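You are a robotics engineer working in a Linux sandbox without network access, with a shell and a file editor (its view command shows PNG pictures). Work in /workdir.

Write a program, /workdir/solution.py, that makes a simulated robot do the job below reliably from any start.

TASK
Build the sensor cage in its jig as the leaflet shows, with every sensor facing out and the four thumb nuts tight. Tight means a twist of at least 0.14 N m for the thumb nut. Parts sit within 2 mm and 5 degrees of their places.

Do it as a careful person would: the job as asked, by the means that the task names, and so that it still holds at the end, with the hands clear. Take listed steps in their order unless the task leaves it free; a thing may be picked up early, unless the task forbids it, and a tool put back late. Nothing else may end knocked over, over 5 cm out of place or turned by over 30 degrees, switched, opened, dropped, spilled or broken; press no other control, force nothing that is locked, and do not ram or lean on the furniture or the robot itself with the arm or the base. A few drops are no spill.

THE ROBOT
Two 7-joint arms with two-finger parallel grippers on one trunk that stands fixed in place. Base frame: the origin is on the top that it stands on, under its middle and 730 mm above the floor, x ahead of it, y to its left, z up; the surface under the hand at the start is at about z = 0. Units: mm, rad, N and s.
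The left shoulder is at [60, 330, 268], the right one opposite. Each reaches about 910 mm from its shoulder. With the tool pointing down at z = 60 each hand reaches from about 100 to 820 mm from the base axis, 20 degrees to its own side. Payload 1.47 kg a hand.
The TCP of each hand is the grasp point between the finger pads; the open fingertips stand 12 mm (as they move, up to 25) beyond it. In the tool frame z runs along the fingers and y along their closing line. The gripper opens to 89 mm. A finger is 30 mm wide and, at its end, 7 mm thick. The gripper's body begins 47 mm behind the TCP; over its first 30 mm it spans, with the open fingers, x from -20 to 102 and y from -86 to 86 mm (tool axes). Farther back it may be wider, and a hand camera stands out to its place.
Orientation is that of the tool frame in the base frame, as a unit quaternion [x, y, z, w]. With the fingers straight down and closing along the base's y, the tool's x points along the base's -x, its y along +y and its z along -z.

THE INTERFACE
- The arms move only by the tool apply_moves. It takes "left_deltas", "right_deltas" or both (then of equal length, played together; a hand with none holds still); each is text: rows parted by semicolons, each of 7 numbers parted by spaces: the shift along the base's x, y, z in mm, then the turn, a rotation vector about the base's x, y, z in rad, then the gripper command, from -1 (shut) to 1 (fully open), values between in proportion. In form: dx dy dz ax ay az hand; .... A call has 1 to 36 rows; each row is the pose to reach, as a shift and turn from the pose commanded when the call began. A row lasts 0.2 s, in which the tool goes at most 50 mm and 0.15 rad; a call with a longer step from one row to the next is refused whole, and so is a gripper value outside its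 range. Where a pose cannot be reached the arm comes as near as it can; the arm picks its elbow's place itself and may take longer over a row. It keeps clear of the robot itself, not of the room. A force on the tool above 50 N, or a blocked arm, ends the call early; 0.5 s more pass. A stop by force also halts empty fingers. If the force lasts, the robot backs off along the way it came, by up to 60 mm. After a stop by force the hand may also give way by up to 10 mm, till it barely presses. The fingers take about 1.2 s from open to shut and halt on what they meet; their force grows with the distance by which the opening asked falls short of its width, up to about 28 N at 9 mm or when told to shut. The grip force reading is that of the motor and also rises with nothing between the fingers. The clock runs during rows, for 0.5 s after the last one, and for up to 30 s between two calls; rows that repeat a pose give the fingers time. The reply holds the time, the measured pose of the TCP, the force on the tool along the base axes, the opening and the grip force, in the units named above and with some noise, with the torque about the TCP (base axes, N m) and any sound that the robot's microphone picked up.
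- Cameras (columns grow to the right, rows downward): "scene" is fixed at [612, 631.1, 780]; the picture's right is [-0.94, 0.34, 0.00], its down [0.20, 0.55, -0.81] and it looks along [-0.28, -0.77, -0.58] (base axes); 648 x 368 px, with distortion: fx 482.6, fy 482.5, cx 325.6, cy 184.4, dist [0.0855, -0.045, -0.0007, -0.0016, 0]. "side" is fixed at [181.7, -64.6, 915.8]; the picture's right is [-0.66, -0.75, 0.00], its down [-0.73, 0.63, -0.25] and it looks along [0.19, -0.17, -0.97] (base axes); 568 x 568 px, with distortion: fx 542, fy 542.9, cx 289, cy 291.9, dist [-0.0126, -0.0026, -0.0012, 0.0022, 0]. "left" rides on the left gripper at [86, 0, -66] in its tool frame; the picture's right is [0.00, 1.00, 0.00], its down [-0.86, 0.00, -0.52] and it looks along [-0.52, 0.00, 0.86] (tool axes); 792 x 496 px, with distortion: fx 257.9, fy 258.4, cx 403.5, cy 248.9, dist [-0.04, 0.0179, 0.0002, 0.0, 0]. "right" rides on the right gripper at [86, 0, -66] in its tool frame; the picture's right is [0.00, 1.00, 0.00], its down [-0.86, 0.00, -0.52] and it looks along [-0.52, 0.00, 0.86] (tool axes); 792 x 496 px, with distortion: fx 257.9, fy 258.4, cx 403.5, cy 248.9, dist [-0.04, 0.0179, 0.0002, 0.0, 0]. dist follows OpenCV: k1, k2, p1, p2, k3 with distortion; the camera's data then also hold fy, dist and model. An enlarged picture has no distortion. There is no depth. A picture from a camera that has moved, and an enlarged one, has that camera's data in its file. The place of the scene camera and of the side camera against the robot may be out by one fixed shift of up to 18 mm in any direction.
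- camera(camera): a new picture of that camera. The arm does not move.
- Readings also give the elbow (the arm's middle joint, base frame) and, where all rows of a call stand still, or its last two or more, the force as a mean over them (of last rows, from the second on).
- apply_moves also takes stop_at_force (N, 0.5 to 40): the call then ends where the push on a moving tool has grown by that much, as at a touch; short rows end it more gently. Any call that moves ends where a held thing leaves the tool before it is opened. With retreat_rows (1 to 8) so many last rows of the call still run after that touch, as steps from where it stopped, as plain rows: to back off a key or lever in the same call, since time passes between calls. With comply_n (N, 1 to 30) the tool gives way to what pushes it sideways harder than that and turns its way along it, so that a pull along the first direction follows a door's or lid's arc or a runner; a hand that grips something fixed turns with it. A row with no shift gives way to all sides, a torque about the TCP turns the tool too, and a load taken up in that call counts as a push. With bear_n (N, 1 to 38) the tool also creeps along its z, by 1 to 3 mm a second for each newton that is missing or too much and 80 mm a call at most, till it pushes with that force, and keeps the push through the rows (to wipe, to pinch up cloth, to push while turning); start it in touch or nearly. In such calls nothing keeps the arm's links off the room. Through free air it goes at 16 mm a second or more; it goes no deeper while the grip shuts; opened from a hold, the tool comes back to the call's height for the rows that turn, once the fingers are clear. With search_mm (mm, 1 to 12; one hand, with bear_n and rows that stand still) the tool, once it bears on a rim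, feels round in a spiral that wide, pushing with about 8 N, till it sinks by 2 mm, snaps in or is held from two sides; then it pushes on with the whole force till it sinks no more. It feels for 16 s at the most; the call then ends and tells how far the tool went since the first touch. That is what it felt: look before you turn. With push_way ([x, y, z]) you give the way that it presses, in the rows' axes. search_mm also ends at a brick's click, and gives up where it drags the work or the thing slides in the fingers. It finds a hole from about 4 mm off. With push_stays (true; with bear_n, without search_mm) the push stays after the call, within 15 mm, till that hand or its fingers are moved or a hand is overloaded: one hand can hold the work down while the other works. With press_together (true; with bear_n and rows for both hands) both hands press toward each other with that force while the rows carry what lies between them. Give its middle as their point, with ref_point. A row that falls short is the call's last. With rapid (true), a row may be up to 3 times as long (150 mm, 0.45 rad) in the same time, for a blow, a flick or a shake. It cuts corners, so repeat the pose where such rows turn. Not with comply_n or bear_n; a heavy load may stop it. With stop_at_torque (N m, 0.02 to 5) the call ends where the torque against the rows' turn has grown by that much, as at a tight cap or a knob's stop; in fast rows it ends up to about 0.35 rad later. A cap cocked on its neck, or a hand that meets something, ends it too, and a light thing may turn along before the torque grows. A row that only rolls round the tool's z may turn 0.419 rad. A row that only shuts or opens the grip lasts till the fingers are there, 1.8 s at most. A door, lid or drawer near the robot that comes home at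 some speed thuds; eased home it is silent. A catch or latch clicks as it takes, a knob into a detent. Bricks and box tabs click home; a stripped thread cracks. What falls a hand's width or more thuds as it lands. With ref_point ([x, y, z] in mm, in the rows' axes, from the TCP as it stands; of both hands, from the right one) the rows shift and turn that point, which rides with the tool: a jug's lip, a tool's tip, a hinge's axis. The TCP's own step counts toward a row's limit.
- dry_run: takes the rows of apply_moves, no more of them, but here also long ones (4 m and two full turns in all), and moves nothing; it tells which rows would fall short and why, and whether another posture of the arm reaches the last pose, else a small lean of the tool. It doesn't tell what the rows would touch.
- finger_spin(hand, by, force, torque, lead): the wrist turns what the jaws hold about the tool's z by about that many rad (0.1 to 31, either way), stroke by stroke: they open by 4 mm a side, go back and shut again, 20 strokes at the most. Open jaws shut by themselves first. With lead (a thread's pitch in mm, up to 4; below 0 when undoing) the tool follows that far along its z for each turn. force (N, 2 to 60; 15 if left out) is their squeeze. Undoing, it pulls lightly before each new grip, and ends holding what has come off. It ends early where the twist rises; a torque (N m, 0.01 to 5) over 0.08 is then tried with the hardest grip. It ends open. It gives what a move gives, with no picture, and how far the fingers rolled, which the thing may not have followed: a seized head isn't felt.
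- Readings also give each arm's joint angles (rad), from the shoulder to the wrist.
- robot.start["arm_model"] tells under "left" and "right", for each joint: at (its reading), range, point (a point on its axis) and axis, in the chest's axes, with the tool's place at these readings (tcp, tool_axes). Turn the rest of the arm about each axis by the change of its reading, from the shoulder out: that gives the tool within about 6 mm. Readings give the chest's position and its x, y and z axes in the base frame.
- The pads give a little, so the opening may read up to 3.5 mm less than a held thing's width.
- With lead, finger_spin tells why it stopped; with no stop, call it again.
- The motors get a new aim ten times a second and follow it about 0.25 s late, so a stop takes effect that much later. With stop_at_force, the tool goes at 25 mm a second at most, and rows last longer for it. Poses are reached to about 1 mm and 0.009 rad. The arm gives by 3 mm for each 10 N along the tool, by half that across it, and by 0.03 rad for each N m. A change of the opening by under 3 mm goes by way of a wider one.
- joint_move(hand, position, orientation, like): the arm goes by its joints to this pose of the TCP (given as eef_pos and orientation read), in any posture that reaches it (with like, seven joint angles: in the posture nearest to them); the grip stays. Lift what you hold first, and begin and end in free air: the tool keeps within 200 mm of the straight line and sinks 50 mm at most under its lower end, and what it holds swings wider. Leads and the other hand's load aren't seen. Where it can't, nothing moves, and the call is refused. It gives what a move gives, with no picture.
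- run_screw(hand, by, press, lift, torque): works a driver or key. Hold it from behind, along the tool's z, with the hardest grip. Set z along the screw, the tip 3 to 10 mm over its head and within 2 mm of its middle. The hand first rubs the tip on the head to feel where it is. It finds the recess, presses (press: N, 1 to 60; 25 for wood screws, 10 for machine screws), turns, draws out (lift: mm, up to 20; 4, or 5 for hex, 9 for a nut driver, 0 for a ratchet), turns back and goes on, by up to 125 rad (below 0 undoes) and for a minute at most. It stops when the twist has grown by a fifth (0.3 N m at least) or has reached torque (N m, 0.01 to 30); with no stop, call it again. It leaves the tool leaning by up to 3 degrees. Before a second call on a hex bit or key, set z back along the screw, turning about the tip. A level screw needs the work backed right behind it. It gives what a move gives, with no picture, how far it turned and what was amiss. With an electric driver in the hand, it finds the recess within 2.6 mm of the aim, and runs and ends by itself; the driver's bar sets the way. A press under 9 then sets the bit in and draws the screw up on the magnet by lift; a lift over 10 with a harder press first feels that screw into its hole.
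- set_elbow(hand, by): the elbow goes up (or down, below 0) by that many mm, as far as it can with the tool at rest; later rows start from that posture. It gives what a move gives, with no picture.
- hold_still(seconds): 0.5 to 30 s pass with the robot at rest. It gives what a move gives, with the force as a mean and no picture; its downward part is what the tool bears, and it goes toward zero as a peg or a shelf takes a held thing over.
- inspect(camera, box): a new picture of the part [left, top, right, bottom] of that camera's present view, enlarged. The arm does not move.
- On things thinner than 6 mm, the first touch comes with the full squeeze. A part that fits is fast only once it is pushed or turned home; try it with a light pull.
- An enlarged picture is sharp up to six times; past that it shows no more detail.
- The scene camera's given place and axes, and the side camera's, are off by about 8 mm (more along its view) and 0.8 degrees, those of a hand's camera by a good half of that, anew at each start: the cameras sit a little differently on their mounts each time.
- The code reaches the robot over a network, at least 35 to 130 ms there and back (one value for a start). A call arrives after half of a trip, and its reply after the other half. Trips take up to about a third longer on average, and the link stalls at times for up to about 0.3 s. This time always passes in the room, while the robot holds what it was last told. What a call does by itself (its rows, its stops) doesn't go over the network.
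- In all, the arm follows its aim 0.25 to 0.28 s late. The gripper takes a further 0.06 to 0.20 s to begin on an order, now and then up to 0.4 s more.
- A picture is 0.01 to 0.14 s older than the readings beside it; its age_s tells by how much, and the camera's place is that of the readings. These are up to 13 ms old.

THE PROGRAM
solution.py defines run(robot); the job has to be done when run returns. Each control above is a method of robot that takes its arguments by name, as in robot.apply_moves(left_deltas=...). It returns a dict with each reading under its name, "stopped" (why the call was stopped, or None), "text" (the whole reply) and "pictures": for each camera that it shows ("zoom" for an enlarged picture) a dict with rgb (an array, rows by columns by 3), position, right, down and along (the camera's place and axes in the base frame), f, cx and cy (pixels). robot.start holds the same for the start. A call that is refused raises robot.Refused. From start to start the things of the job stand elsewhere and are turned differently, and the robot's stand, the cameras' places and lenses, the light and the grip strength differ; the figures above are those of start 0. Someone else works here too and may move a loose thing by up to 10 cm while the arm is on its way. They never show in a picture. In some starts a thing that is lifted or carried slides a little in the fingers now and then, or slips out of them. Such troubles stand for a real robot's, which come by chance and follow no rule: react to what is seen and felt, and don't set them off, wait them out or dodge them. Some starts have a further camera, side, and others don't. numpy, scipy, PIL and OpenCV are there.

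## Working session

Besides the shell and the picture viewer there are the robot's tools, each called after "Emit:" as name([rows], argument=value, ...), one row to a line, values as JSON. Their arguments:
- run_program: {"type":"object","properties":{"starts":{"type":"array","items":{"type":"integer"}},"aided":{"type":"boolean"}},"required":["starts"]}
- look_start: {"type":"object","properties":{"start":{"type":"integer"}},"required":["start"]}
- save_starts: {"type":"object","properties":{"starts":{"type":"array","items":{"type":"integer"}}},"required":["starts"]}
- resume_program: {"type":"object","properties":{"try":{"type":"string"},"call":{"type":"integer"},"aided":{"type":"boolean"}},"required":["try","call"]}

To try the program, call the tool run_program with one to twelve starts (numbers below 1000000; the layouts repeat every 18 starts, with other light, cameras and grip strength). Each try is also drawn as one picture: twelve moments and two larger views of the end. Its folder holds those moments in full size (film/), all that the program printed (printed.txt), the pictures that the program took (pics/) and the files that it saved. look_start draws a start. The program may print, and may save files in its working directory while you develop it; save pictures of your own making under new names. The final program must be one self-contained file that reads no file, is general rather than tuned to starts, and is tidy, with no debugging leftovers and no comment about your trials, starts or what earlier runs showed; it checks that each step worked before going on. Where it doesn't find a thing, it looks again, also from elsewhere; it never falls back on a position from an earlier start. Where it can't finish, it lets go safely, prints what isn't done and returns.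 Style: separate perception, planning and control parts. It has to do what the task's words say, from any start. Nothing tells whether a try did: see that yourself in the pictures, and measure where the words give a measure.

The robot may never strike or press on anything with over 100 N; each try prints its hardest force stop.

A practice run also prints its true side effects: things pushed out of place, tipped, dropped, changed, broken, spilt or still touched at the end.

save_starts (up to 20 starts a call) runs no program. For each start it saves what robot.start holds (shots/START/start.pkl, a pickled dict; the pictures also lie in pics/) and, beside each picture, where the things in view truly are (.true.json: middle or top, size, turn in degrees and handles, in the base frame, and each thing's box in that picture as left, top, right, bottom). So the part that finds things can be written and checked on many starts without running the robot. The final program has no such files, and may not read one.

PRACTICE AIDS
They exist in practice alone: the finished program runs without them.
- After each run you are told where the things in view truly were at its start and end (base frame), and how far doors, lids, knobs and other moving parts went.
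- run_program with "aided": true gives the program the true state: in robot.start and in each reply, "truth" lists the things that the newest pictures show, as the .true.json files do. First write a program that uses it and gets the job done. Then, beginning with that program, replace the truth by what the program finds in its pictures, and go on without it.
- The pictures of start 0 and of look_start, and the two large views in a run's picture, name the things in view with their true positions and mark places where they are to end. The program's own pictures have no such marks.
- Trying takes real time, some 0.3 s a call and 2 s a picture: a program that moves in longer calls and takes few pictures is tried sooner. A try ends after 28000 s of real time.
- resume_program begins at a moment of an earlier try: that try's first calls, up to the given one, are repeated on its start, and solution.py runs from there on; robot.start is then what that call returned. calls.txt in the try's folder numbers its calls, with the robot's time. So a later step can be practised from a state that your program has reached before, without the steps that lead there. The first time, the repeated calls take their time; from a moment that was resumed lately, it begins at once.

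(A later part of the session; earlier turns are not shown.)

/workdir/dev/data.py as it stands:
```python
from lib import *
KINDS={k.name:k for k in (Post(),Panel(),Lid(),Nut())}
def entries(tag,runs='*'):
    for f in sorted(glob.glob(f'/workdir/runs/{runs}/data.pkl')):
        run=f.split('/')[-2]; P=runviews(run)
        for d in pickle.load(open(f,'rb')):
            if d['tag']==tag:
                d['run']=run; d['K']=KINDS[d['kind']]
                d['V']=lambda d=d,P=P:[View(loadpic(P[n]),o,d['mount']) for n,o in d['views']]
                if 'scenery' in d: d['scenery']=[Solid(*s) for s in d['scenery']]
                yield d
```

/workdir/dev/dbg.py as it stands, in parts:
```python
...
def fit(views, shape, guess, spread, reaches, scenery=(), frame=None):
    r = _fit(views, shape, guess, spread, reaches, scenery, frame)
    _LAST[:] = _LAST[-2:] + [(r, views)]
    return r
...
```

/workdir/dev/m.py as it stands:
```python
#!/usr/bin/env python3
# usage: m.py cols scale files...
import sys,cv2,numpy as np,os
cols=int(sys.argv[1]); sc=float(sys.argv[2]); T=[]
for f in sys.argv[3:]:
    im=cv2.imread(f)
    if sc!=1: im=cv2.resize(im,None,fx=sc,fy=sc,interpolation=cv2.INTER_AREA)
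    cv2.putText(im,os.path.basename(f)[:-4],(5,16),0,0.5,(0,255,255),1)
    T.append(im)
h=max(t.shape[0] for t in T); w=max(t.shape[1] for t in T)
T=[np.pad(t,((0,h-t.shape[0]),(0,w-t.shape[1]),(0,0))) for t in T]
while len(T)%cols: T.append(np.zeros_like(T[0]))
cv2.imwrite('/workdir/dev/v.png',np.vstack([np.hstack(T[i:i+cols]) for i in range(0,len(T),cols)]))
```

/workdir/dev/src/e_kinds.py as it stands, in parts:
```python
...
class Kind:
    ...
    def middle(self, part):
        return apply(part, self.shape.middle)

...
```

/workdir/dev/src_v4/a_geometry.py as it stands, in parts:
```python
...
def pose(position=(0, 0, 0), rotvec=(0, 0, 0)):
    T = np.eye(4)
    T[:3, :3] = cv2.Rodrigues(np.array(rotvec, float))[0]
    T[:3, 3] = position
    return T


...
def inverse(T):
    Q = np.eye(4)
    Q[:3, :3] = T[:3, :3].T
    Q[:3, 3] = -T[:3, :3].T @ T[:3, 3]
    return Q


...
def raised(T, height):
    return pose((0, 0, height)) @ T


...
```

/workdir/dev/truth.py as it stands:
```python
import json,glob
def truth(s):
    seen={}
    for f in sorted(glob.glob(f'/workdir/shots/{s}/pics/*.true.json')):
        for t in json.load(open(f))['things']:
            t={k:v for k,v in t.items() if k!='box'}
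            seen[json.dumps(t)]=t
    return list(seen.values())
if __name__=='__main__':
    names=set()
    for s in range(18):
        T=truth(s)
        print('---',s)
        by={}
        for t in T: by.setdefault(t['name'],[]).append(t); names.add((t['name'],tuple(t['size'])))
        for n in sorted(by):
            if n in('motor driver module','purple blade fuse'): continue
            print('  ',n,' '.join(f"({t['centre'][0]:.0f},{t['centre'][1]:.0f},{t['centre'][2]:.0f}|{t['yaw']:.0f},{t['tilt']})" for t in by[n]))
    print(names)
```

```bash
cd /workdir/dev; grep "PLAN\|DELIVER\|LOCATE\|SENSOR" ../runs/025_start13/log.txt | sed -E 's/ +/ /g' | cut -c1-170 | sed -n '28,50p'
```

```text
 SENSOR 0.261
 LOCATE 31 sensor panel [213, 215] [ 370.25 -475.4 41.04] yaw 83.4 z [-0.03 0.02 1. ] moved [-2.14 0.07 0.04] [-0.95 -1.6 -0.58] sup 0.66
 SENSOR 0.207
 PLAN 8.47 3.25 [ 370.6 -472.31 86.95] yaw -96.6 up [ -1.94 -16.82] w 2.0 [ 0. 0. 61.5] [-0.4 -0.23 -0.22 2.46 0.24 1.07 0.94] 1s
 DELIVER 11.73 seat None [ 364.29 -306.35 1. ] z [0. 1. 0.] tool [ 355.86 -240.79 68.79] yaw -17.2 up [10.52 34.03] [ 0.53 -0.1 0.07 2.27 -0.39 1.52 1.03] off [-0. 0. 34.
 LOCATE 34 sensor panel [234, 236] [ 366.26 -261.78 1.82] yaw -179.7 z [-0. 1. -0.01] moved [1.97 9.57 0.82] [-0.33 -1.61 0.26] sup 0.56
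 SENSOR 0.458
 PLAN 17.69 10.84 [ 365.42 -248.35 29.43] yaw -92.5 up [-1.03 49.7 ] w 25.2 [ 0. 3.5 35. ] [ 1.19 0.22 -0.35 2.18 -0.58 1.61 2.65] 64s
 DELIVER 6.8 seat 2 [ 236.24 -393.35 15.5 ] z [0. 0. 1.] tool [ 236.22 -417.81 63.75] yaw -90.1 up [ -0.03 -28.68] [-0.38 -0.69 -0.46 2.75 0.12 1.37 0.84] off [ 0. 0. -0.
 LOCATE 38 sensor panel [286, 288] [ 235.91 -385.49 50.4 ] yaw 179.8 z [0. 0. 1.] moved [-0.33 7.86 -0.1 ] [-0.14 0.23 -0.1 ] sup 0.78
 SENSOR 0.133
 PLAN 5.65 1.48 [ 232.8 -385.48 96.3 ] yaw -0.2 up [16.93 -0.05] w 2.0 [ 0. 0. 61.5] [-0.45 -0.69 0.22 2.77 0.05 1.34 -0.31] 0s
 DELIVER 4.17 seat 2 [ 236.24 -393.35 15.5 ] z [0. 0. 1.] tool [ 233.18 -393.35 95.93] yaw -0.1 up [16.88 -0.02] [-0.47 -0.79 0.18 2.7 0.02 1.5 -0.37] off [ 0. 0. -0.] [-
 LOCATE 42 sensor panel [314, 316] [ 236.4 -393.27 50.28] yaw -179.7 z [-0. 0. 1.] moved [ 0.15 0.08 -0.22] [-0.06 0. 0.38] sup 0.78
 SENSOR 0.129
 LOCATE 43 sensor panel [318, 320] [ 335.1 -471.45 41.61] yaw 83.4 z [-0. -0. 1.] moved [-1.48 0.26 0.61] [ 0.02 -0.06 -0.55] sup 0.82
 SENSOR 0.243
 PLAN 10.63 4.73 [ 335.85 -464.9 87.74] yaw -96.6 up [ 4.69 40.83] w 2.0 [ 0. 0. 61.5] [ 0. -0.37 0.18 2.71 -0.76 1.19 2.29] 2s
 DELIVER 11.24 seat None [ 209.29 -499.35 1. ] z [ 1. -0. 0.] tool [ 280.09 -502.16 69.51] yaw -44.3 up [24.88 25.49] [-0.26 -0.38 0.05 2.56 -0.55 1.39 0.77] off [ 0. 0. 
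 LOCATE 46 sensor panel [338, 340] [ 250.63 -492.75 1.15] yaw 81.8 z [ 0.99 -0.14 0.02] moved [6.34 6.6 0.15] [ 0.78 -1.08 -8.23] sup 0.65
 SENSOR 0.507
 PLAN 52.15 4.11 [ 250.51 -493.14 27.83] yaw -8.2 up [-0.12 -0.85] w 25.2 [ 0. 3.5 35. ] [-0.57 -0.74 -0.15 2.84 -0.1 1.05 -0.48] 43s
 DELIVER 48.06 seat None [ 279.29 -499.35 1. ] z [-1. 0. 0.] tool [ 244.05 -499.35 27.99] yaw -0.0 up [0. 0.] [-0.59 -0.75 -0.16 2.85 -0.12 1.05 -0.64] off [0. 0. 0.71] [
```

```bash
cd /workdir/dev; W=175 ./lg 025_start13 236 284 
```

```text
 LOCATE 34 sensor panel [234, 236] [366.26 -261.78 1.82] yaw -179.7 z [-0. 1. -0.01] moved [1.97 9.57 0.82] [-0.33 -1.61 0.26] sup 0.56
 SENSOR 0.458
 PLAN 17.69 10.84 [365.42 -248.35 29.43] yaw -92.5 up [-1.03 49.7] w 25.2 [0. 3.5 35.] [1.19 0.22 -0.35 2.18 -0.58 1.61 2.65] 64s
237 486s joint pick>approach>travel [364.2 -205. 167.5] F [0.2 -0.6 -0.2] T [-0.02 -0.03 0.01] w 15.9 0.0 el -232 [1.16 0.22 -0.32 2.18 -0.58 1.62 2.65] 
238 491s apply pick>approach sf8 [364.9 -205.9 55.] F [0.4 -0.6 0.7] T [0.03 0.02 -0.01] w 33.7 0.2 el -172 
 FIT [239] moved [0.57 -0.38 -0.39] [0.11 1.78 -0.14] sup 0.55
 FIT 35 [234, 236, 239] moved [0.09 -0.06 0.18] [0.13 0.03 0.15] sup 0.53
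240 492s apply pick>approach [364.9 -214.1 50.1] F [0.2 -0.1 0.5] T [-0.04 0.01 -0.05] w 33.7 0.1 el -174 
241 495s apply pick>approach sf6 [365.9 -248.3 29.8] F [-0.1 -0.1 -0.8] T [0.03 0.01 0.] w 33.7 0.0 el -176 
242 497s apply pick>approach sf3 [365.3 -248.7 25.9] F [0.4 0.2 0.1] T [-0.03 0.02 -0.01] w 33.7 0.1 el -174 stopped in row 6 F
243 499s apply pick [365.4 -248.5 26.4] F [-0.12 0.14 1.59] T [-0.01 0.05 0.01] w 27.7 28.3 el -174 
244 500s apply pick sf15 [365.2 -248.5 46.2] F [0.6 0.7 -0.1] T [-0.02 -0.03 -0.02] w 27.7 27.7 el -188 
245 502s apply pick [365.2 -248.4 46.1] F [-0.09 -0.1 -0.18] T [0.02 0.01 -0.03] w 27.7 28.4 el -188 
246 504s apply pick>rise [365.9 -248.2 167.] F [-0.1 1. -0.7] T [0. -0.02 0.01] w 27.7 28.1 el -264 
 HOLD 36 moved [0.06 -0.35 0.17] [0.02 -0.02 0.06] sup 0.49 far 0.4 
 DELIVER 6.8 seat 2 [236.24 -393.35 15.5] z [0. 0. 1.] tool [236.22 -417.81 63.75] yaw -90.1 up [-0.03 -28.68] [-0.38 -0.69 -0.46 2.75 0.12 1.37 0.84] off [0. 0. -0.] [-0. 0. 
248 505s joint deliver>deliver>travel [354.2 -296. 190.2] F [-0.5 1.3 0.2] T [-0.02 -0.02 -0.02] w 27.7 28.0 el -336 [0.61 -0.17 -0.18 2.36 -0.4 1.47 2.65] 
249 508s joint deliver>deliver>travel [236.1 -418.2 179.4] F [0.3 0.2 -0.1] T [-0.02 0.03 0.02] w 27.7 27.7 el -292 [-0.39 -0.68 -0.44 2.75 0.12 1.38 0.83] 
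 HOLD 37 moved [0.04 -0.49 0.32] [0.05 0.02 0.06] sup 0.56 far 0.6 
251 510s apply deliver>deliver>insert>enter [236.1 -417.9 179.4] F [-0.06 0.11 -0.12] T [-0.02 0.04 -0.01] w 27.7 27.9 el -292 
252 511s apply deliver>deliver>insert>enter sf8 [235.4 -418.2 154.2] F [0.2 -0.1 0.3] T [-0.02 -0.01 -0.01] w 27.7 28.3 el -301 
253 514s apply deliver>deliver>insert>enter sf5 [236.2 -417.5 138.3] F [0. 0.1 0.5] T [-0.01 0.02 -0.02] w 27.7 28.1 el -305 
254 515s apply deliver>deliver>insert>enter [236.2 -417.6 138.4] F [0.09 -0.3 -0.32] T [0. 0.01 0.02] w 27.7 27.7 el -305 
255 518s apply deliver>deliver>insert>enter sf5 [236.2 -418.2 134.5] F [-0.3 -0.1 0.] T [0.02 -0.02 0.02] w 27.7 27.7 el -306 stopped in row 11 F
256 519s apply deliver>deliver>insert>enter [236.1 -418. 138.3] F [0.6 -0.1 -0.1] T [-0.03 -0.01 0.] w 27.7 27.9 el -303 
257 522s apply deliver>deliver>insert>enter sf5 [235.9 -418.8 133.6] F [0.4 0.3 -0.3] T [-0.01 0.01 -0.01] w 27.7 27.6 el -303 stopped in row 12 F
258 523s apply deliver>deliver>insert>enter [235.9 -416.1 139.3] F [-0.7 0.6 -0.6] T [0. 0.01 0.02] w 27.7 28.3 el -304 
259 526s apply deliver>deliver>insert>enter sf5 [237. -417. 133.5] F [-0.1 -0.5 -0.2] T [0.01 0. 0.02] w 27.7 27.8 el -305 stopped in row 12 F
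260 527s apply deliver>deliver>insert>enter [234.4 -417.6 138.8] F [-0.7 0.7 -0.4] T [-0.03 0.02 0.04] w 27.7 27.9 el -301 
261 530s apply deliver>deliver>insert>enter sf5 [235.4 -417.7 134.4] F [0.3 0.1 0.4] T [0.03 -0.01 0.] w 27.7 28.1 el -306 stopped in row 10 F
262 531s apply deliver>deliver>insert>enter [236.4 -417.2 138.7] F [0.8 0.3 0.2] T [-0.01 0.02 0.02] w 27.7 27.6 el -302 
263 534s apply deliver>deliver>insert>enter sf5 [236.5 -417.9 133.5] F [0.1 0.4 1.] T [0. -0.02 0.01] w 27.7 27.9 el -305 stopped in row 12 F
264 535s apply deliver>deliver>insert>enter [236.4 -418.6 138.9] F [0.1 -0.5 -0.2] T [-0.01 -0.04 0.] w 27.7 27.6 el -303 
265 538s apply deliver>deliver>insert>enter sf5 [236.2 -418.8 133.7] F [0.4 0.9 0.5] T [-0.01 -0.01 -0.04] w 27.7 27.7 el -304 stopped in row 12 F
266 540s apply deliver>deliver>insert>enter [235.6 -416.1 137.8] F [0.3 -0.2 0.1] T [-0.04 -0.03 0.] w 25.4 27.9 el -303 
267 542s apply deliver>deliver>insert>enter sf5 [236.5 -416.7 134.1] F [0.9 0. 0.] T [0.04 0.04 -0.01] w 25.4 27.9 el -305 stopped in row 11 F
268 544s apply deliver>deliver>insert>enter [235.7 -419.2 137.9] F [-0.1 0.4 0.6] T [0. 0. 0.03] w 25.4 27.8 el -302 
269 547s apply deliver>deliver>insert>enter sf5 [235.7 -419.4 133.5] F [0.2 -0.7 0.3] T [0.05 0.05 -0.02] w 25.4 28.0 el -302 stopped in row 13 F
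270 548s apply deliver>deliver>insert>enter [236.3 -415.6 138.7] F [-0.6 -1.3 -0.4] T [-0.01 0.02 0.03] w 25.4 28.3 el -304 
271 552s apply deliver>deliver>insert>enter sf5 [236.5 -416.2 133.2] F [0.1 0.6 1.] T [0.04 0. 0.02] w 25.4 28.1 el -307 stopped in row 14 F
272 553s apply deliver>deliver>insert>enter [233.9 -416.7 138.4] F [-0.3 0.4 -0.4] T [0.02 -0.03 0.04] w 25.4 27.7 el -300 
273 556s apply deliver>deliver>insert>enter sf5 [234.6 -417.6 133.1] F [0.6 -0.1 0.9] T [0.04 0.04 0.02] w 25.4 27.9 el -304 stopped in row 13 F
274 557s apply deliver>deliver>insert>enter [237.9 -417.1 138.4] F [-0.6 0.8 -0.3] T [0.02 -0.02 0.01] w 25.4 28.2 el -299 
275 561s apply deliver>deliver>insert>enter sf5 [238.1 -418.1 132.6] F [-1.1 1. 0.7] T [0. 0.01 0.02] w 25.4 27.7 el -304 stopped in row 14 F
276 562s apply deliver>deliver>insert>enter [236.2 -419.3 138.8] F [-0.7 -0.2 -0.2] T [-0.03 0.04 0.] w 25.4 28.0 el -302 
277 566s apply deliver>deliver>insert>enter sf5 [236.3 -420.2 132.8] F [0.4 -0.5 0.9] T [0.1 0.01 -0.02] w 25.4 28.2 el -306 stopped in row 14 F
278 567s apply deliver>deliver>insert>enter [235.1 -415.3 138.3] F [0.4 0.5 0.2] T [-0.01 0.01 0.05] w 25.4 27.3 el -300 
279 571s apply deliver>deliver>insert>enter sf5 [235.8 -414.1 128.3] F [-1. 0.1 -0.5] T [0. 0. -0.04] w 25.4 27.9 el -304 
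280 574s apply deliver>deliver>insert>push_home sf12 [235.2 -413.5 71.5] F [0.4 4.2 -0.3] T [0.12 0.02 0.] w 25.4 27.6 el -333 
281 578s apply deliver>deliver>insert>push_home sf10 [235.5 -413. 62.8] F [-0.7 3.8 2.1] T [0.11 0.06 0.] w 25.4 27.4 el -333 stopped in row 12 F
282 579s apply release [235.5 -413. 62.8] F [-0.08 0.34 0.19] T [0.01 0.02 0.03] w 34.4 0.1 el -334 
283 580s apply release [233.9 -439.7 105.] F [0.4 1.1 -0.1] T [0.03 -0.01 -0.01] w 34.4 0.0 el -323 
=== STEP sensor panel fitted [3, 0]
284 582s apply examine>travel>rise [234.7 -439.1 168.8] F [-0.3 -0.4 0.2] T [-0.02 -0.02 0.] w 34.4 0.0 el -298 
```

```bash
cd /workdir/dev; W=175 ./tr 025_start4 3 1 | head -48
```

```text
=== STEP sensor panel fitted [3, 1, 2]
 LOCATE 42 sensor panel [292, 294] [478.52 -101.63 0.85] yaw -179.3 z [-0.01 1. 0.01] moved [-0.87 6.18 -0.15] [0.3 0.44 0.71] sup 0.55
 PLAN 16.16 8.4 [478.66 -94.63 31.11] yaw -88.8 up [-0.2 41.1] w 25.2 [0. 3.5 35.] [0.63 0.63 0.28 1.43 -0.64 1.77 2.56] 17s
 TROUBLE pick the fingers did not shut on it
 HUNTED sensor panel [479.39 -107.82 1.] [(([477., -102., 1.]), ([-0., 1., -0.]))] 151s
=== STEP sensor panel fitted [3, 1, 2]
 LOCATE 44 sensor panel [319, 321] [477.37 -101.68 1.41] yaw -179.3 z [-0.01 1. 0.01] moved [0.56 0.05 -0.07] [1.06 -0.62 -0.02] sup 0.65
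 PLAN 17.46 8.93 [477.84 -108.74 31.66] yaw 90.0 up [1.02 -41.09] w 25.2 [0. 3.5 35.] [-0.2 0.04 0.31 2.32 1. 1. -2.14] 20s
 TROUBLE pick the fingers did not shut on it
 HUNTED sensor panel [476.81 -101.73 1.47] [(([476., -102., 2.]), ([-0., 1., -0.]))] 112s
--
 LOCATE 46 sensor panel [350, 352] [476.32 -101.64 1.98] yaw -179.4 z [-0.01 1. -0.01] moved [0.02 0.19 0.31] [-0.17 -2.7 -0.14] sup 0.57
 PLAN 21.53 9.7 [475.66 -101.42 33.09] yaw 89.9 up [-1.37 29.93] w 25.2 [0. 3.5 35.] [0.83 0.38 -0.1 1.74 -0.39 1.41 -0.71] 36s
 DELIVER 11.75 seat 0 [335.36 -105.82 15.5] z [0. 0. 1.] tool [335.34 -77.62 50.9] yaw -90.0 up [-0.03 49.24] [0.89 0.47 0.19 1.78 -0.51 1.87 2.78] off [-0. 0. 0.] [0. -0. 0.]
 TROUBLE deliver>deliver>insert>push_home it slipped out of the fingers
 HUNTED sensor panel [335. -78.3 103.1] [(([476., -102., 2.]), ([-0., 1., -0.]))] 135s
=== STEP sensor panel fitted [3, 1, 2]
 LOCATE 51 sensor panel [427, 429] [460.52 -105.12 15.29] yaw -179.6 z [-0.01 1. 0.04] moved [-15.8 -3.47 13.31] [2.84 3.82 -0.27] sup 0.00
 TROUBLE examine it is not where it was expected
 HUNTED sensor panel [476.32 -101.64 1.98] [(([362., 260., 37.]), ([0. , -0.8, 0.6]))] 139s
=== STEP sensor panel fitted [3, 1, 2]
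 LOCATE 52 sensor panel [446, 448] [362.69 257.95 36.84] yaw 1.9 z [0.04 -0.78 0.63] moved [0.61 -1.86 -0.3] [-2.42 0. 0.04] sup 0.32
 TROUBLE examine it is not where it was expected
 HUNTED sensor panel [362.08 259.81 37.14] [(([491., -327., 36.]), ([-0.7, 0.2, 0.7]))] 91s
--
-- joint_move REFUSED examine>travel it found no way there; nothing moved [429.78 -303.15 173.91] [-0.53 -0.73 1.1 3.01 0.74 0. -0.23]
-- joint_move REFUSED examine>travel it found no way there; nothing moved [429.78 -303.15 173.91] [-0.53 -0.73 1.1 3.01 0.74 0. -0.23]
-- joint_move REFUSED examine>travel it found no way there; nothing moved [429.78 -303.15 173.91] [-0.53 -0.73 1.1 3.01 0.74 0. -0.23]
 TROUBLE examine>travel the arm found no way there
 LOCATE 53 sensor panel [464] [495.21 -319.32 33.48] yaw 69.3 z [-0.73 0.28 0.63] moved [3.71 7.37 -2.92] [-2.38 -5.12 0.07] sup 0.80
 PLAN 16.35 8.49 [503.41 -322.34 62.86] yaw 159.4 up [-15.8 6.09] w 25.2 [0. 3.5 35.] [-0.05 -0.21 0.12 2.54 -0.19 0.55 -2.56] 3s
 TROUBLE pick the fingers did not shut on it
 HUNTED sensor panel [491.49 -326.69 36.41] [(([495., -319., 33.]), ([-0.7, 0.3, 0.6]))] 99s
=== STEP sensor panel fitted [3, 1, 2]
 LOCATE 55 sensor panel [499, 502] [493.66 -320.81 32.38] yaw -110.1 z [-0.67 0.24 0.7] moved [-1.55 -1.49 -1.11] [2.18 5.65 0.56] sup 0.30
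 TROUBLE examine it is not where it was expected
 HUNTED sensor panel [495.21 -319.32 33.48] [(([476., -102., 2.]), ([-0., 1., -0.]))] 86s
=== STEP sensor panel fitted [3, 1, 2]
 LOCATE 56 sensor panel [519, 521] [476.32 -101.64 1.98] yaw -179.4 z [-0.01 1. -0.01] moved [0. 0. 0.] [-0. -0. 0.] sup 0.00
 TROUBLE examine it is not where it was expected
 TROUBLE a sensor panel could not be fitted
```

```bash
cd /workdir/dev; W=185 ./tr 025_start11 3 1 | head -52
```

```text
 LOCATE 1 corner post [33, 35] [222.99 -148.42 46.04] yaw 23.1 z [0. -0. 1.] moved [-3.6 5.4 0.04] [0.09 0. 23.13] sup 0.89
 PLAN 1.78 0.72 [222.99 -148.42 79.02] yaw -66.9 up [-0. -0.] w 15.0 [0. 0. 61.] [0.53 -0.81 0.3 2.86 0.25 1.08 1.8] 0s
 DELIVER 1.07 seat 0 [330.31 -255.56 10.5] z [0. 0. 1.] tool [330.32 -255.66 81.01] yaw -89.7 up [-0. 0.16] [-0.01 -0.68 0.26 2.69 0.17 1.12 1.68] off [0. 0. -0.] [0. -0. 0.]
 TROUBLE deliver>deliver>travel it slipped out of the fingers
 HUNTED corner post [330.3 -255.5 201.7] [(([266., -199., 13.]), ([-0.3, 0.9, -0.1])), (([270., -129., 45.]), ([-0., 0., 1.])), (([251., -84., 45.]), ([0., 0., 1.])), (([203., -105., 45
=== STEP corner post fitted []
 LOCATE 4 corner post [62, 64] [265.22 -198.49 13.06] yaw -86.7 z [-0.3 0.95 -0.13] moved [-0.49 0.73 0.01] [-3.73 8.45 -0.77] sup 0.83
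 PLAN 12.65 5.42 [267.35 -203.31 31.57] yaw -73.3 up [6.73 -15.64] w 15.0 [0. 0. 45.] [0.37 -0.77 -0.14 2.86 0.23 1.1 1.44] 37s
 TROUBLE pick>approach the fingers did not get there
 HUNTED corner post [265.71 -199.22 13.05] [(([265., -199., 14.]), ([-0.3, 0.9, -0.1])), (([270., -128., 46.]), ([-0., 0., 1.])), (([204., -105., 45.]), ([-0., 0., 1.])), (([252., -84.,
=== STEP corner post fitted []
 LOCATE 6 corner post [86, 88] [264.97 -198.67 12.92] yaw -91.7 z [-0.3 0.95 -0.13] moved [0.3 -0.07 -0.73] [-0.46 0.1 -0.05] sup 0.91
 PLAN 19.62 1.86 [258.86 -176.68 28.12] yaw -72.8 up [2.43 0.75] w 15.0 [0. 0. 61.] [0.55 -0.69 0.09 2.8 0.08 1.07 1.85] 51s
 TROUBLE pick>approach the fingers did not get there
 HUNTED corner post [264.67 -198.6 13.65] [(([265., -199., 14.]), ([-0.3, 0.9, -0.1])), (([271., -128., 46.]), ([-0., 0., 1.])), (([204., -104., 46.]), ([0., -0., 1.])), (([252., -84., 
=== STEP corner post fitted []
 LOCATE 8 corner post [110, 112] [264.9 -198.44 12.47] yaw -91.8 z [-0.3 0.95 -0.13] moved [0.09 0.52 -1.47] [-0.46 -0.35 -0.04] sup 0.90
 PLAN 20.85 13.39 [267.22 -203.1 31.14] yaw -73.6 up [7.33 -15.46] w 15.0 [0. 0. 45.] [0.47 -0.77 -0.23 2.85 0.16 1.09 1.51] 88s
 TROUBLE pick>approach the fingers did not get there
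 HUNTED corner post [264.81 -198.97 13.95] [(([265., -199., 13.]), ([-0.3, 0.9, -0.1])), (([271., -128., 45.]), ([-0., -0., 1.])), (([204., -104., 45.]), ([-0., -0., 1.])), (([252., -84
--
 PLAN 8.14 4.43 [403.78 -164.01 31.44] yaw -89.6 up [-0.39 41.1] w 15.0 [0. 0. 61.] [1.09 0.29 -0.28 1.96 -0.45 1.53 2.53] 25s
 HOLD 15 moved [-4.16 -0.21 3.01] [-0.06 0.09 0.07] sup 0.96 far 5.2 USED
 DELIVER 3.67 seat 0 [330.31 -255.56 10.5] z [0. 0. 1.] tool [330.39 -227.32 77.53] yaw 90.5 up [-0.19 40.04] [0.59 -0.17 0.2 2.39 -0.5 1.51 -0.62] off [-0. -0. -0.01] [-0. -0. 0.]
 TROUBLE deliver>deliver>insert it does not go in
=== STEP corner post fitted []
--
 PLAN 9.24 4.43 [404.82 -163.88 31.58] yaw -89.3 up [-0.57 41.1] w 15.0 [0. 0. 61.] [1.08 0.29 -0.27 1.95 -0.46 1.53 2.53] 86s
 HOLD 20 moved [-4.08 -0.27 3.34] [0.11 0.14 -0.09] sup 0.91 far 5.4 USED
 DELIVER 5.3 seat 2 [242.85 -344.09 10.5] z [0. 0. 1.] tool [271.32 -344.11 77.9] yaw 0.2 up [39.91 0.35] [0.14 -0.16 -0.16 2.35 -0.04 1.72 -0.01] off [0. -0. -0.01] [-0. 0. -0.]
 TROUBLE deliver>deliver>insert>enter it slipped out of the fingers
 HUNTED corner post [269.8 -342.7 161.8] [(([299., -349., 19.]), ([0.4, 0.9, -0.])), (([270., -129., 46.]), ([0., -0., 1.])), (([203., -105., 45.]), ([0., -0., 1.])), (([251., -85., 46.
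=== STEP corner post fitted []
 LOCATE 22 corner post [290, 292] [299.21 -349.17 20.15] yaw -78.2 z [0.37 0.93 -0.05] moved [0.04 -0.44 1.08] [-0.46 -0.47 -0.06] sup 0.92
 PLAN 12.64 5.79 [289.37 -371.85 42.69] yaw -110.8 up [-12.53 -27.24] w 15.0 [0. 0. 61.] [-0.53 -0.76 -0.25 2.88 0.39 1.19 1.06] 2s
 TROUBLE pick it slipped out of the fingers
 HUNTED corner post [277.7 -396.2 105.9] [(([296., -352., 20.]), ([0.3, 0.9, -0.])), (([269., -128., 45.]), ([0., -0., 1.])), (([203., -104., 45.]), ([0., -0., 1.])), (([251., -83., 45.
--
=== STEP sensor panel fitted [3, 1]
 LOCATE 57 sensor panel [523, 525] [405.1 -176.91 1.19] yaw -179.1 z [-0.02 1. 0.] moved [0.52 8.92 0.19] [0.19 0.61 0.87] sup 0.75
 PLAN 15.29 7.77 [405.32 -169.89 31.44] yaw -88.5 up [-0.2 41.1] w 25.2 [0. 3.5 35.] [1.08 0.28 -0.28 1.97 -0.46 1.53 2.51] 27s
 TROUBLE pick the fingers did not shut on it
 HUNTED sensor panel [404.58 -185.82 1.] [(([405., -176., 2.]), ([-0., 1., 0.])), (([288., -510., 40.]), ([-0., 0., 1.]))] 92s
=== STEP sensor panel fitted [3, 1]
 LOCATE 59 sensor panel [550, 552] [405.39 -176.62 1.14] yaw -179.3 z [-0.01 1. 0.] moved [0.41 -0.13 -0.7] [-0.42 1.18 -0.1] sup 0.78
 PLAN 17.38 9.35 [405.9 -183.64 31.39] yaw 89.9 up [1.09 -41.09] w 25.2 [0. 3.5 35.] [-0.02 -0.18 -0.09 2.55 0.89 1.12 -2.24] 17s
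 TROUBLE pick the fingers did not shut on it
 HUNTED sensor panel [404.98 -176.49 1.84] [(([406., -176., 2.]), ([0., -1., 0.])), (([288., -510., 39.]), ([-0., -0., 1.]))] 116s
=== STEP sensor panel fitted [3, 1]
 LOCATE 61 sensor panel [577, 579] [405.77 -176.16 1.44] yaw 0.6 z [0.01 -1. -0.] moved [-0.43 -0.03 -0.11] [0.23 -1.64 -0.25] sup 0.55
 PLAN 20.35 10.95 [405.25 -176.36 32.55] yaw -88.8 up [-0.49 -29.96] w 25.2 [0. 3.5 35.] [0.12 -0.3 -0.03 2.59 0.7 0.92 1.18] 20s
 TROUBLE pick the fingers did not shut on it
```

```bash
cd /workdir/dev; W=185 ./lg 025_start11 64 72; echo; W=185 ./lg 025_start11 150 200 | grep -v "SIGHT\|enter \[" | head -60
```

```text
 LOCATE 4 corner post [62, 64] [265.22 -198.49 13.06] yaw -86.7 z [-0.3 0.95 -0.13] moved [-0.49 0.73 0.01] [-3.73 8.45 -0.77] sup 0.83
 PLAN 12.65 5.42 [267.35 -203.31 31.57] yaw -73.3 up [6.73 -15.64] w 15.0 [0. 0. 45.] [0.37 -0.77 -0.14 2.86 0.23 1.1 1.44] 37s
65 165s joint pick>approach>travel [272.9 -217. 169.5] F [0.1 -0.2 -0.2] T [-0.02 0. 0.01] w 4.0 0.0 el -399 [0.38 -0.77 -0.14 2.86 0.22 1.1 1.45] 
66 169s apply pick>approach sf8 [272.3 -217.2 79.5] F [0.1 -0.4 -0.3] T [0.02 -0.01 -0.02] w 28.0 0.1 el -380 
 FIT [67] moved [-0.62 0.19 -1.04] [0.51 0.31 -0.04] sup 0.92
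 FIT 5 [62, 64, 67] moved [-0.12 -0.08 0.52] [-1.12 -0.92 -0.36] sup 0.65
68 171s apply pick>approach [270. -213. 70.8] F [0. -0.4 0.1] T [-0.03 -0.02 0.01] w 28.0 0.1 el -377 
69 173s apply pick>approach sf6 [269.5 -208.7 56.7] F [0.6 0.5 0.6] T [-0.05 0.04 0.01] w 28.0 0.0 el -374 stopped in row 6 F
70 174s apply pick>approach [271.8 -215.7 81.3] F [0.1 0.6 0.1] T [0.01 0.02 0.02] w 28.0 0.1 el -383 
 TROUBLE pick>approach the fingers did not get there
71 176s apply hunt>hunt [271. -216.6 239.7] F [0.2 0. -0.2] T [-0.02 0.01 0.] w 28.0 0.1 el -398 
72 178s apply hunt>hunt [271.2 -217. 239.5] F [-0.22 0.07 -0.04] T [0.01 0.02 0.02] w 3.9 0.1 el -399 

150 478s apply release [403.8 -204.4 28.1] F [0.27 0.13 -0.25] T [0.05 0. 0.04] w 28.4 0.1 el -308 
151 479s apply release [403.3 -195.5 78.1] F [-0.1 0.1 -0.5] T [0.04 0. 0.05] w 28.4 0.0 el -305 
=== STEP corner post fitted []
152 481s apply examine>travel>rise [404.3 -197. 167.5] F [-0.3 -0.2 0.1] T [-0.01 -0.01 0.04] w 28.4 0.1 el -309 
153 483s joint examine>travel [405.1 -171.1 165.4] F [-0.2 -0.2 -0.4] T [0. -0.02 0.] w 28.4 0.1 el -338 [0.55 -0.22 -0.12 2.46 -0.04 0.9 1.33] 
155 485s joint examine>travel [404.8 -170.8 165.] F [0.6 0.6 -0.2] T [0.04 0.01 0.02] w 28.4 0.0 el -340 [0.5 -0.22 -0.06 2.46 -0.02 0.9 2.37] 
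 LOCATE 13 corner post [154, 156] [404.06 -194.05 8.42] yaw 5.2 z [0.01 -1. -0.] moved [-0.53 -0.23 0.9] [0.01 -0.07 0.48] sup 0.75
 PLAN 8.14 4.43 [403.78 -164.01 31.44] yaw -89.6 up [-0.39 41.1] w 15.0 [0. 0. 61.] [1.09 0.29 -0.28 1.96 -0.45 1.53 2.53] 25s
157 510s joint pick>approach>travel [403.8 -128.4 169.1] F [0.5 0.4 -0.1] T [-0.03 -0.01 0.01] w 28.4 0.1 el -219 [1.09 0.29 -0.28 1.95 -0.45 1.53 2.53] 
158 515s apply pick>approach sf8 [404.1 -128.6 66.4] F [-0.7 0.5 0.4] T [0.03 0. -0.03] w 28.4 0.1 el -183 
 FIT [159] moved [0.1 0.32 -1.32] [1.08 -0.53 -0.18] sup 0.95
 FIT 14 [154, 156, 159] moved [-0. -0.03 -0.02] [0.14 0.14 -0.08] sup 0.79
160 517s apply pick>approach [404. -136.1 59.2] F [0.3 0.3 0.6] T [-0.03 0.01 -0.01] w 28.4 0.0 el -180 
161 520s apply pick>approach sf6 [404.1 -164.5 31.7] F [0.4 -0.2 0.1] T [0.02 -0.04 0.02] w 28.4 0.0 el -183 
162 521s apply pick [404.1 -164.3 31.6] F [0.03 -0.15 0.08] T [-0.03 0.03 0.05] w 14.9 23.9 el -180 
163 523s apply pick sf15 [403.6 -164.4 51.7] F [-0.5 0.1 -0.6] T [0. 0.03 0.02] w 14.9 23.6 el -192 
164 524s apply pick [403.6 -164.4 51.6] F [-0.02 -0.01 -0.35] T [0.02 -0.04 0.01] w 14.9 24.8 el -189 
165 526s apply pick>rise [401.7 -163.6 169.3] F [-0.2 0.2 -0.6] T [-0.03 0.01 -0.05] w 14.9 23.9 el -241 
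 HOLD 15 moved [-4.16 -0.21 3.01] [-0.06 0.09 0.07] sup 0.96 far 5.2 USED
 DELIVER 3.67 seat 0 [330.31 -255.56 10.5] z [0. 0. 1.] tool [330.39 -227.32 77.53] yaw 90.5 up [-0.19 40.04] [0.59 -0.17 0.2 2.39 -0.5 1.51 -0.62] off [-0. -0. -0.01] [-0. -0. 0.]
167 532s joint deliver>deliver>travel [330.1 -227.5 198.5] F [-0.8 0.9 -1.5] T [-0.02 0. 0.01] w 14.9 23.8 el -321 [0.59 -0.17 0.2 2.4 -0.5 1.51 -0.62] 
 HOLD 16 moved [0.18 0.05 -0.19] [-0.07 0.1 0.07] sup 0.97 far 0.3 
170 536s apply deliver>deliver>insert>enter sf8 [330.8 -227.1 182.6] F [0.3 0. 0.5] T [0.03 0. 0.] w 14.9 23.6 el -313 
171 538s apply deliver>deliver>insert>enter sf5 [330.4 -228. 166.4] F [0.2 0.5 -0.3] T [0. -0.01 0.] w 14.9 23.9 el -311 
173 542s apply deliver>deliver>insert>enter sf5 [331.2 -227.1 162.9] F [-0.1 -0.6 0.8] T [0. 0. 0.01] w 14.9 23.7 el -310 stopped in row 10 F
175 546s apply deliver>deliver>insert>enter sf5 [330. -228.1 163.] F [-0.3 0.6 1.] T [-0.02 -0.01 0.02] w 14.9 24.0 el -307 stopped in row 10 F
177 550s apply deliver>deliver>insert>enter sf5 [329.6 -225.9 161.6] F [0.2 1. 0.5] T [-0.01 0.02 -0.01] w 14.9 23.8 el -308 stopped in row 12 F
179 554s apply deliver>deliver>insert>enter sf5 [330.9 -228.4 163.1] F [-0.2 0.1 0.9] T [-0.01 -0.01 -0.04] w 14.9 24.0 el -313 stopped in row 11 F
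181 557s apply deliver>deliver>insert>enter sf5 [331. -226.8 162.7] F [0. -0.1 -0.5] T [-0.01 0.01 0.] w 14.9 23.4 el -305 stopped in row 9 F
183 561s apply deliver>deliver>insert>enter sf5 [330.9 -226.9 162.7] F [-1.1 -0.1 0.6] T [0.04 0.04 -0.02] w 14.9 23.7 el -308 stopped in row 10 F
185 565s apply deliver>deliver>insert>enter sf5 [329.2 -227.9 162.9] F [-0.7 0.3 0.6] T [-0.04 0.05 0.] w 14.9 24.0 el -311 stopped in row 10 F
187 568s apply deliver>deliver>insert>enter sf5 [332.8 -227. 163.3] F [-0.2 -0.3 1.2] T [0.01 0.05 -0.03] w 14.9 23.8 el -309 stopped in row 9 F
189 572s apply deliver>deliver>insert>enter sf5 [327.9 -228.4 162.8] F [-0.1 0.1 -0.1] T [-0.04 0.02 -0.03] w 14.9 23.8 el -309 stopped in row 10 F
191 576s apply deliver>deliver>insert>enter sf5 [330.4 -228.5 163.1] F [-1.6 0.3 1.] T [-0.03 0. -0.02] w 14.9 24.2 el -311 stopped in row 9 F
193 580s apply deliver>deliver>insert>enter sf5 [330.2 -225.1 161.2] F [0.1 -0.4 0.2] T [-0.01 0.06 -0.03] w 14.9 23.8 el -306 stopped in row 12 F
195 584s apply deliver>deliver>insert>enter sf5 [332.8 -227.1 163.1] F [0.4 0.3 0.6] T [-0.03 0.03 -0.02] w 14.9 23.6 el -307 stopped in row 10 F
197 588s apply deliver>deliver>insert>enter sf5 [328.3 -227.9 163.1] F [-1. -0.5 0.5] T [-0.04 -0.01 0.01] w 14.9 23.8 el -309 stopped in row 10 F
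198 589s apply deliver>deliver>insert>rise [328. -226.9 198.2] F [-0.4 0.1 -0.7] T [0.03 0.01 0.02] w 14.9 24.1 el -321 
 HOLD 17 moved [0.21 -0.04 -0.24] [0.08 0.12 -0.07] sup 0.97 far 0.4 
```

```bash
cd /workdir/dev; export OMP_NUM_THREADS=1; cat > t23.py <<'E'
from data import *
for run,ns in (('025_start11',(166,)),('022_start144',(44,)),('022_start145',(73,)),('022_start146',(339,))):
  for d in entries('hold',run):
    if d['n'] in ns or (run=='025_start11' and 240<d['n']<262):
        view=d['V']()[0]; K=d['K']; hold=d['hold']
        part, frame = view.tool @ hold, view.tool @ pose(18 * Z); out=[]
        for fall in range(0,16,3):
            s,T=fit([view],K.shape,raised(part,-fall),(0.5,0.5,2,0.005,0.01,0.005),(2,1,0.6),frame=frame)
            out.append(f'{s:.2f}{(K.middle(inverse(view.tool)@T)-K.middle(hold)).round(1)}')
        print(run,d['n'],K.name,*out)
E
python t23.py; python m.py 2 1 ../runs/025_start11/fit015.jpg ../runs/025_start11/fit005.jpg
```

```text
025_start11 166 corner post 0.95[-0.2 -0.2  0. ] 0.95[-1.9 -0.2  1.4] 0.96[-4.2 -0.2  3. ] 0.82[-6.3 -0.2  4.7] 0.69[-8.6 -0.2  6.4] 0.74[-10.7  -0.3   8. ]
025_start11 249 corner post 0.90[-0.2 -0.2  0.4] 0.91[-2.  -0.3  1.7] 0.91[-4.1 -0.3  3.3] 0.76[-6.4 -0.3  5.1] 0.76[-8.6 -0.3  6.7] 0.83[-10.7  -0.3   8.4]
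025_start11 251 corner post 0.97[ 0.2  0.1 -0.1] 0.96[2.  0.1 0.7] 0.88[4.3 0.1 3.6] 0.83[6.4 0.1 5.7] 0.80[8.5 0.  7.8] 0.75[10.6  0.  10. ]
022_start144 44 corner post 0.70[-0.1 -0.1 -0.1] 0.72[-0.1 -0.1  3.3] 0.79[-0.2 -0.1  6.1] 0.76[ 0.2 -0.1 10.6] 0.85[-0.2 -0.1 11.7] 0.63[-0.1 -0.1 15.9]
022_start145 73 corner post 0.78[-0.   0.2  0. ] 0.74[-0.3  0.3  3.4] 0.71[-0.3  0.2  5.8] 0.56[-0.2  0.2 10.8] 0.58[-0.3  0.2 11. ] 0.49[-0.2  0.2 15.1]
022_start146 339 slip ring panel 0.52[0.1 0.  0.8] 0.33[ 1.5 -0.1  1.3] 0.19[3.1 0.  4.5] 0.16[4.7 0.1 8.1] 0.09[ 6.3 -0.  10.1] 0.10[ 8.1  0.  13.9]
```

View /workdir/dev/v.png

```text
read_image /workdir/dev/v.png failed: ret.returncode=1, ret.stderr=b'convert: the picture is 4752x496 pixels; each side may be at most 4096\n'
```

```bash
cd /workdir/dev; python m.py 1 0.7 ../runs/025_start11/fit005.jpg ../runs/025_start11/fit007.jpg;  W=185 ./lg 025_start11 88 96 | grep approach;  W=185 ./lg 025_start11 112 145 | grep "approach\|PLAN"
```

```text
89 259s joint pick>approach>travel [260.9 -175.7 166.4] F [-1. 0.9 -0.2] T [-0.01 0.04 0.02] w 3.9 0.1 el -406 [0.56 -0.69 0.08 2.8 0.07 1.07 1.85] 
90 263s apply pick>approach sf8 [260.3 -176.1 79.8] F [1. -0.3 0.5] T [-0.01 0.03 -0.01] w 28.3 0.1 el -368 
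92 265s apply pick>approach [259.5 -176. 69.1] F [0.3 -0.8 -1.3] T [0.03 -0.04 0.02] w 28.3 0.1 el -364 
93 268s apply pick>approach sf6 [259.3 -175.9 32.4] F [-0.5 0.2 0.8] T [0.02 0.02 -0.02] w 28.3 0.9 el -335 stopped in row 11 F
94 269s apply pick>approach [259.7 -176.8 77.4] F [-0.3 0.3 0.1] T [0.01 0. 0.01] w 28.3 0.0 el -370 
 TROUBLE pick>approach the fingers did not get there
 PLAN 20.85 13.39 [267.22 -203.1 31.14] yaw -73.6 up [7.33 -15.46] w 15.0 [0. 0. 45.] [0.47 -0.77 -0.23 2.85 0.16 1.09 1.51] 88s
113 354s joint pick>approach>travel [273.9 -216.6 169.7] F [0.8 0.2 0.] T [0.08 -0.01 -0.04] w 4.0 0.1 el -409 [0.43 -0.76 -0.2 2.85 0.18 1.09 1.49] 
114 358s apply pick>approach sf8 [273.6 -218.4 79.6] F [-0.8 1. 0.6] T [0.02 0.04 0.01] w 28.0 0.0 el -390 
116 360s apply pick>approach [272.1 -214. 69.7] F [-0.3 -0.4 0.4] T [-0.02 0.03 -0.01] w 28.0 0.0 el -380 
117 362s apply pick>approach sf6 [270.2 -208.6 52.4] F [-0.1 -0.5 0.7] T [-0.1 0.03 -0.02] w 28.0 0.1 el -375 stopped in row 6 F
118 363s apply pick>approach [273.8 -217.8 78.2] F [-1.1 -0.7 0.9] T [0.01 0.04 0.02] w 28.0 0.0 el -386 
 TROUBLE pick>approach the fingers did not get there
 PLAN 23.54 4.93 [268.28 -206.81 31.76] yaw -72.0 up [-2.38 16.99] w 15.0 [0. 0. 45.] [0.29 -0.65 0.48 2.73 0.03 1.16 1.91] 90s
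137 448s joint pick>approach>travel [266.7 -191.9 169.5] F [0.7 -0.9 0.1] T [0.02 -0.03 -0.02] w 3.9 0.0 el -343 [0.28 -0.65 0.49 2.73 0.03 1.16 1.91] 
138 452s apply pick>approach sf8 [265.8 -191.9 79.5] F [-0.5 -0.5 0.5] T [0.01 0.03 -0.01] w 28.2 0.1 el -317 
140 454s apply pick>approach [266.7 -194.7 69.9] F [-0.4 0. 0.2] T [-0.02 0. -0.03] w 28.2 0.2 el -311 
141 457s apply pick>approach sf6 [268.3 -205.8 31.6] F [-0.3 0.1 0.1] T [0.01 0. -0.03] w 28.2 0.1 el -299 
```

View /workdir/dev/v.png

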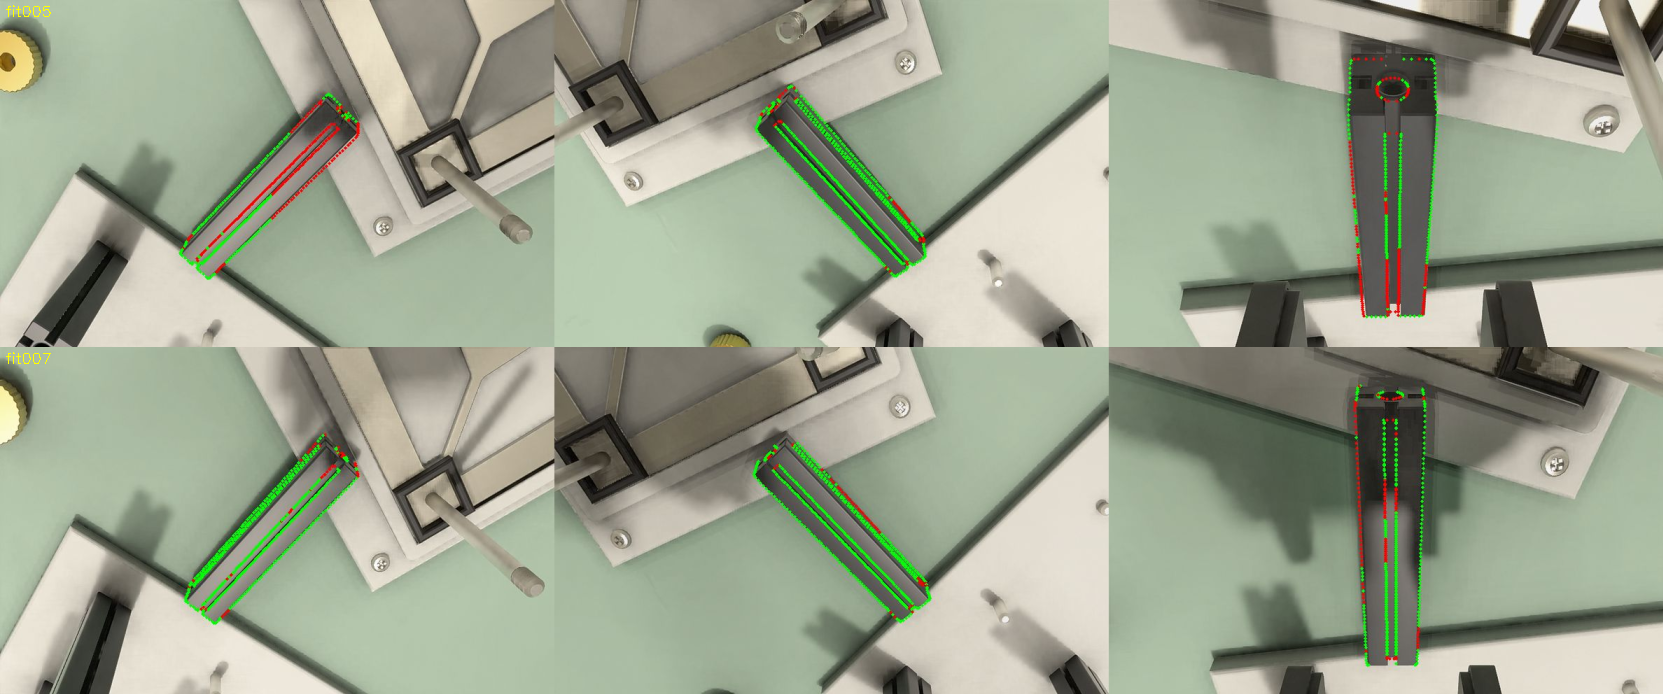

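```bash
cd /workdir/dev; export OMP_NUM_THREADS=1; cp -r src src_v5; (for s in 0 1 2 3 4 5 6 7 8; do python fake.py $s; done > /tmp/old_a.txt 2>&1 & for s in 9 10 11 12 13 14 15 16 17; do python fake.py $s; done > /tmp/old_b.txt 2>&1; wait); cat /tmp/old_a.txt /tmp/old_b.txt; head -12 lib.py
```

```text
0 | 1.4 1.4 1.8 2.4 | 1.0 2.6 6.5 9.2 | 6.1L | 2.2 1.9 2.8 6.8 23s
1 | 1.3 1.4 2.0 2.2 | 4.0 3.7 6.8 7.9 | 4.5L | 2.0 3.1 5.8L 3.3 32s
2 | 1.4 1.6 2.0 2.1h | 3.6 4.2 7.9 9.5L | 6.8LL | 2.1 2.1 2.6 2.9 29s
3 | 1.3 1.8 1.8 2.0 | 8.0 6.4 7.8 6.8 | 1.6 | 3.5 4.5 2.3 2.6 30s
4 | 1.5 1.4 1.6 1.9h | 1.1 2.6 6.2 9.0 | 4.5L | 4.2 4.3 2.7 8.5LL 20s
5 | 1.3 1.4 1.7 1.9 | 1.7 2.2 5.1 5.4 | 5.8Lh | 2.0 2.2 2.7 3.8 27s
6 | 1.3 1.5hh 1.8 2.1h | 1.5 2.2 5.1 5.5 | 7.2LL | 2.7 2.2 2.8 2.9 22s
7 | 1.5 1.3 1.8 1.9h | 1.2 2.4 5.7 6.7 | 4.3L | 6.4 2.7 5.0L 2.7 27s
8 | 1.3 1.5 2.6 2.3 | 3.0 3.5 6.1 7.7 | 4.6L | 1.8 9.9L 4.6L 2.1 30s
9 | 1.3 1.3 1.9 2.2 | 1.3 2.8 6.5 8.5 | 5.9Lhh | 2.3 4.3L 2.6 2.9 30s
10 | 1.1 1.3 2.5 2.3 | 1.7 3.7 7.1 10.3 | 5.4L | 2.2 2.7 7.6LL 8.0 24s
11 | 1.7 2.1 3.6L 3.8L | 2.6 6.2 7.3 8.1 | 7.3LL | 2.0 2.8 4.2L 4.4L 35s
12 | 1.3 1.6 3.6L 3.8L | 4.7 8.3L 9.2L 10.7 | 6.9LL | 2.2 3.1 4.3L 7.1LL 39s
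13 | 3.3L 3.4L 4.9L 4.7L | 2.2 6.8L 9.4LL 13.6L | 4.6Lhh | 2.5 9.0LLhh 3.2 5.4L 43s
14 | 1.3 1.2 1.7 1.9h | 2.0 3.4 7.2 8.5 | 3.9L | 4.8L 2.2 1.9 3.3h 30s
15 | 1.3 1.3 1.8 2.0hh | 1.4 2.8 6.3 7.6 | 5.3L | 2.1 2.8 2.7 4.2 28s
16 | 1.6 1.5 2.3 2.4 | 1.3 2.5 5.7 6.5 | 7.9LL | 2.0 2.0 3.7 5.4L 32s
17 | 1.3 1.4 1.8 2.5 | 1.8 3.3 6.7 9.1 | 6.1L | 1.8 2.6 3.1 3.6 23s
import glob, json, sys, time, pickle
_src=''.join(open(f).read() for f in sorted(glob.glob('/workdir/dev/src/[a-z]_*.py')))
exec(compile(_src,'src','exec'))
sys.path.insert(0,'/workdir/dev')
from truth import truth
from vis import loadpic, sheet
np.set_printoptions(precision=2,suppress=True,linewidth=170)
JIGS={s:(336,-150) for s in range(18)}
JIGS.update({0:(336,-250),8:(336,-350),10:(336,-350),11:(286,-300),12:(286,-300),13:(236,-350),17:(336,-250)})
def overlay(view,shape,T,reach=1,scenery=(),scale=1,gain=1):
    im=cv2.resize(np.clip(view.rgb[:,:,::-1]*float(gain),0,255).astype(np.uint8),None,fx=scale,fy=scale,interpolation=cv2.INTER_CUBIC)
    m=EdgeMatch(view,shape,T,view.camera,reach,scenery)
```

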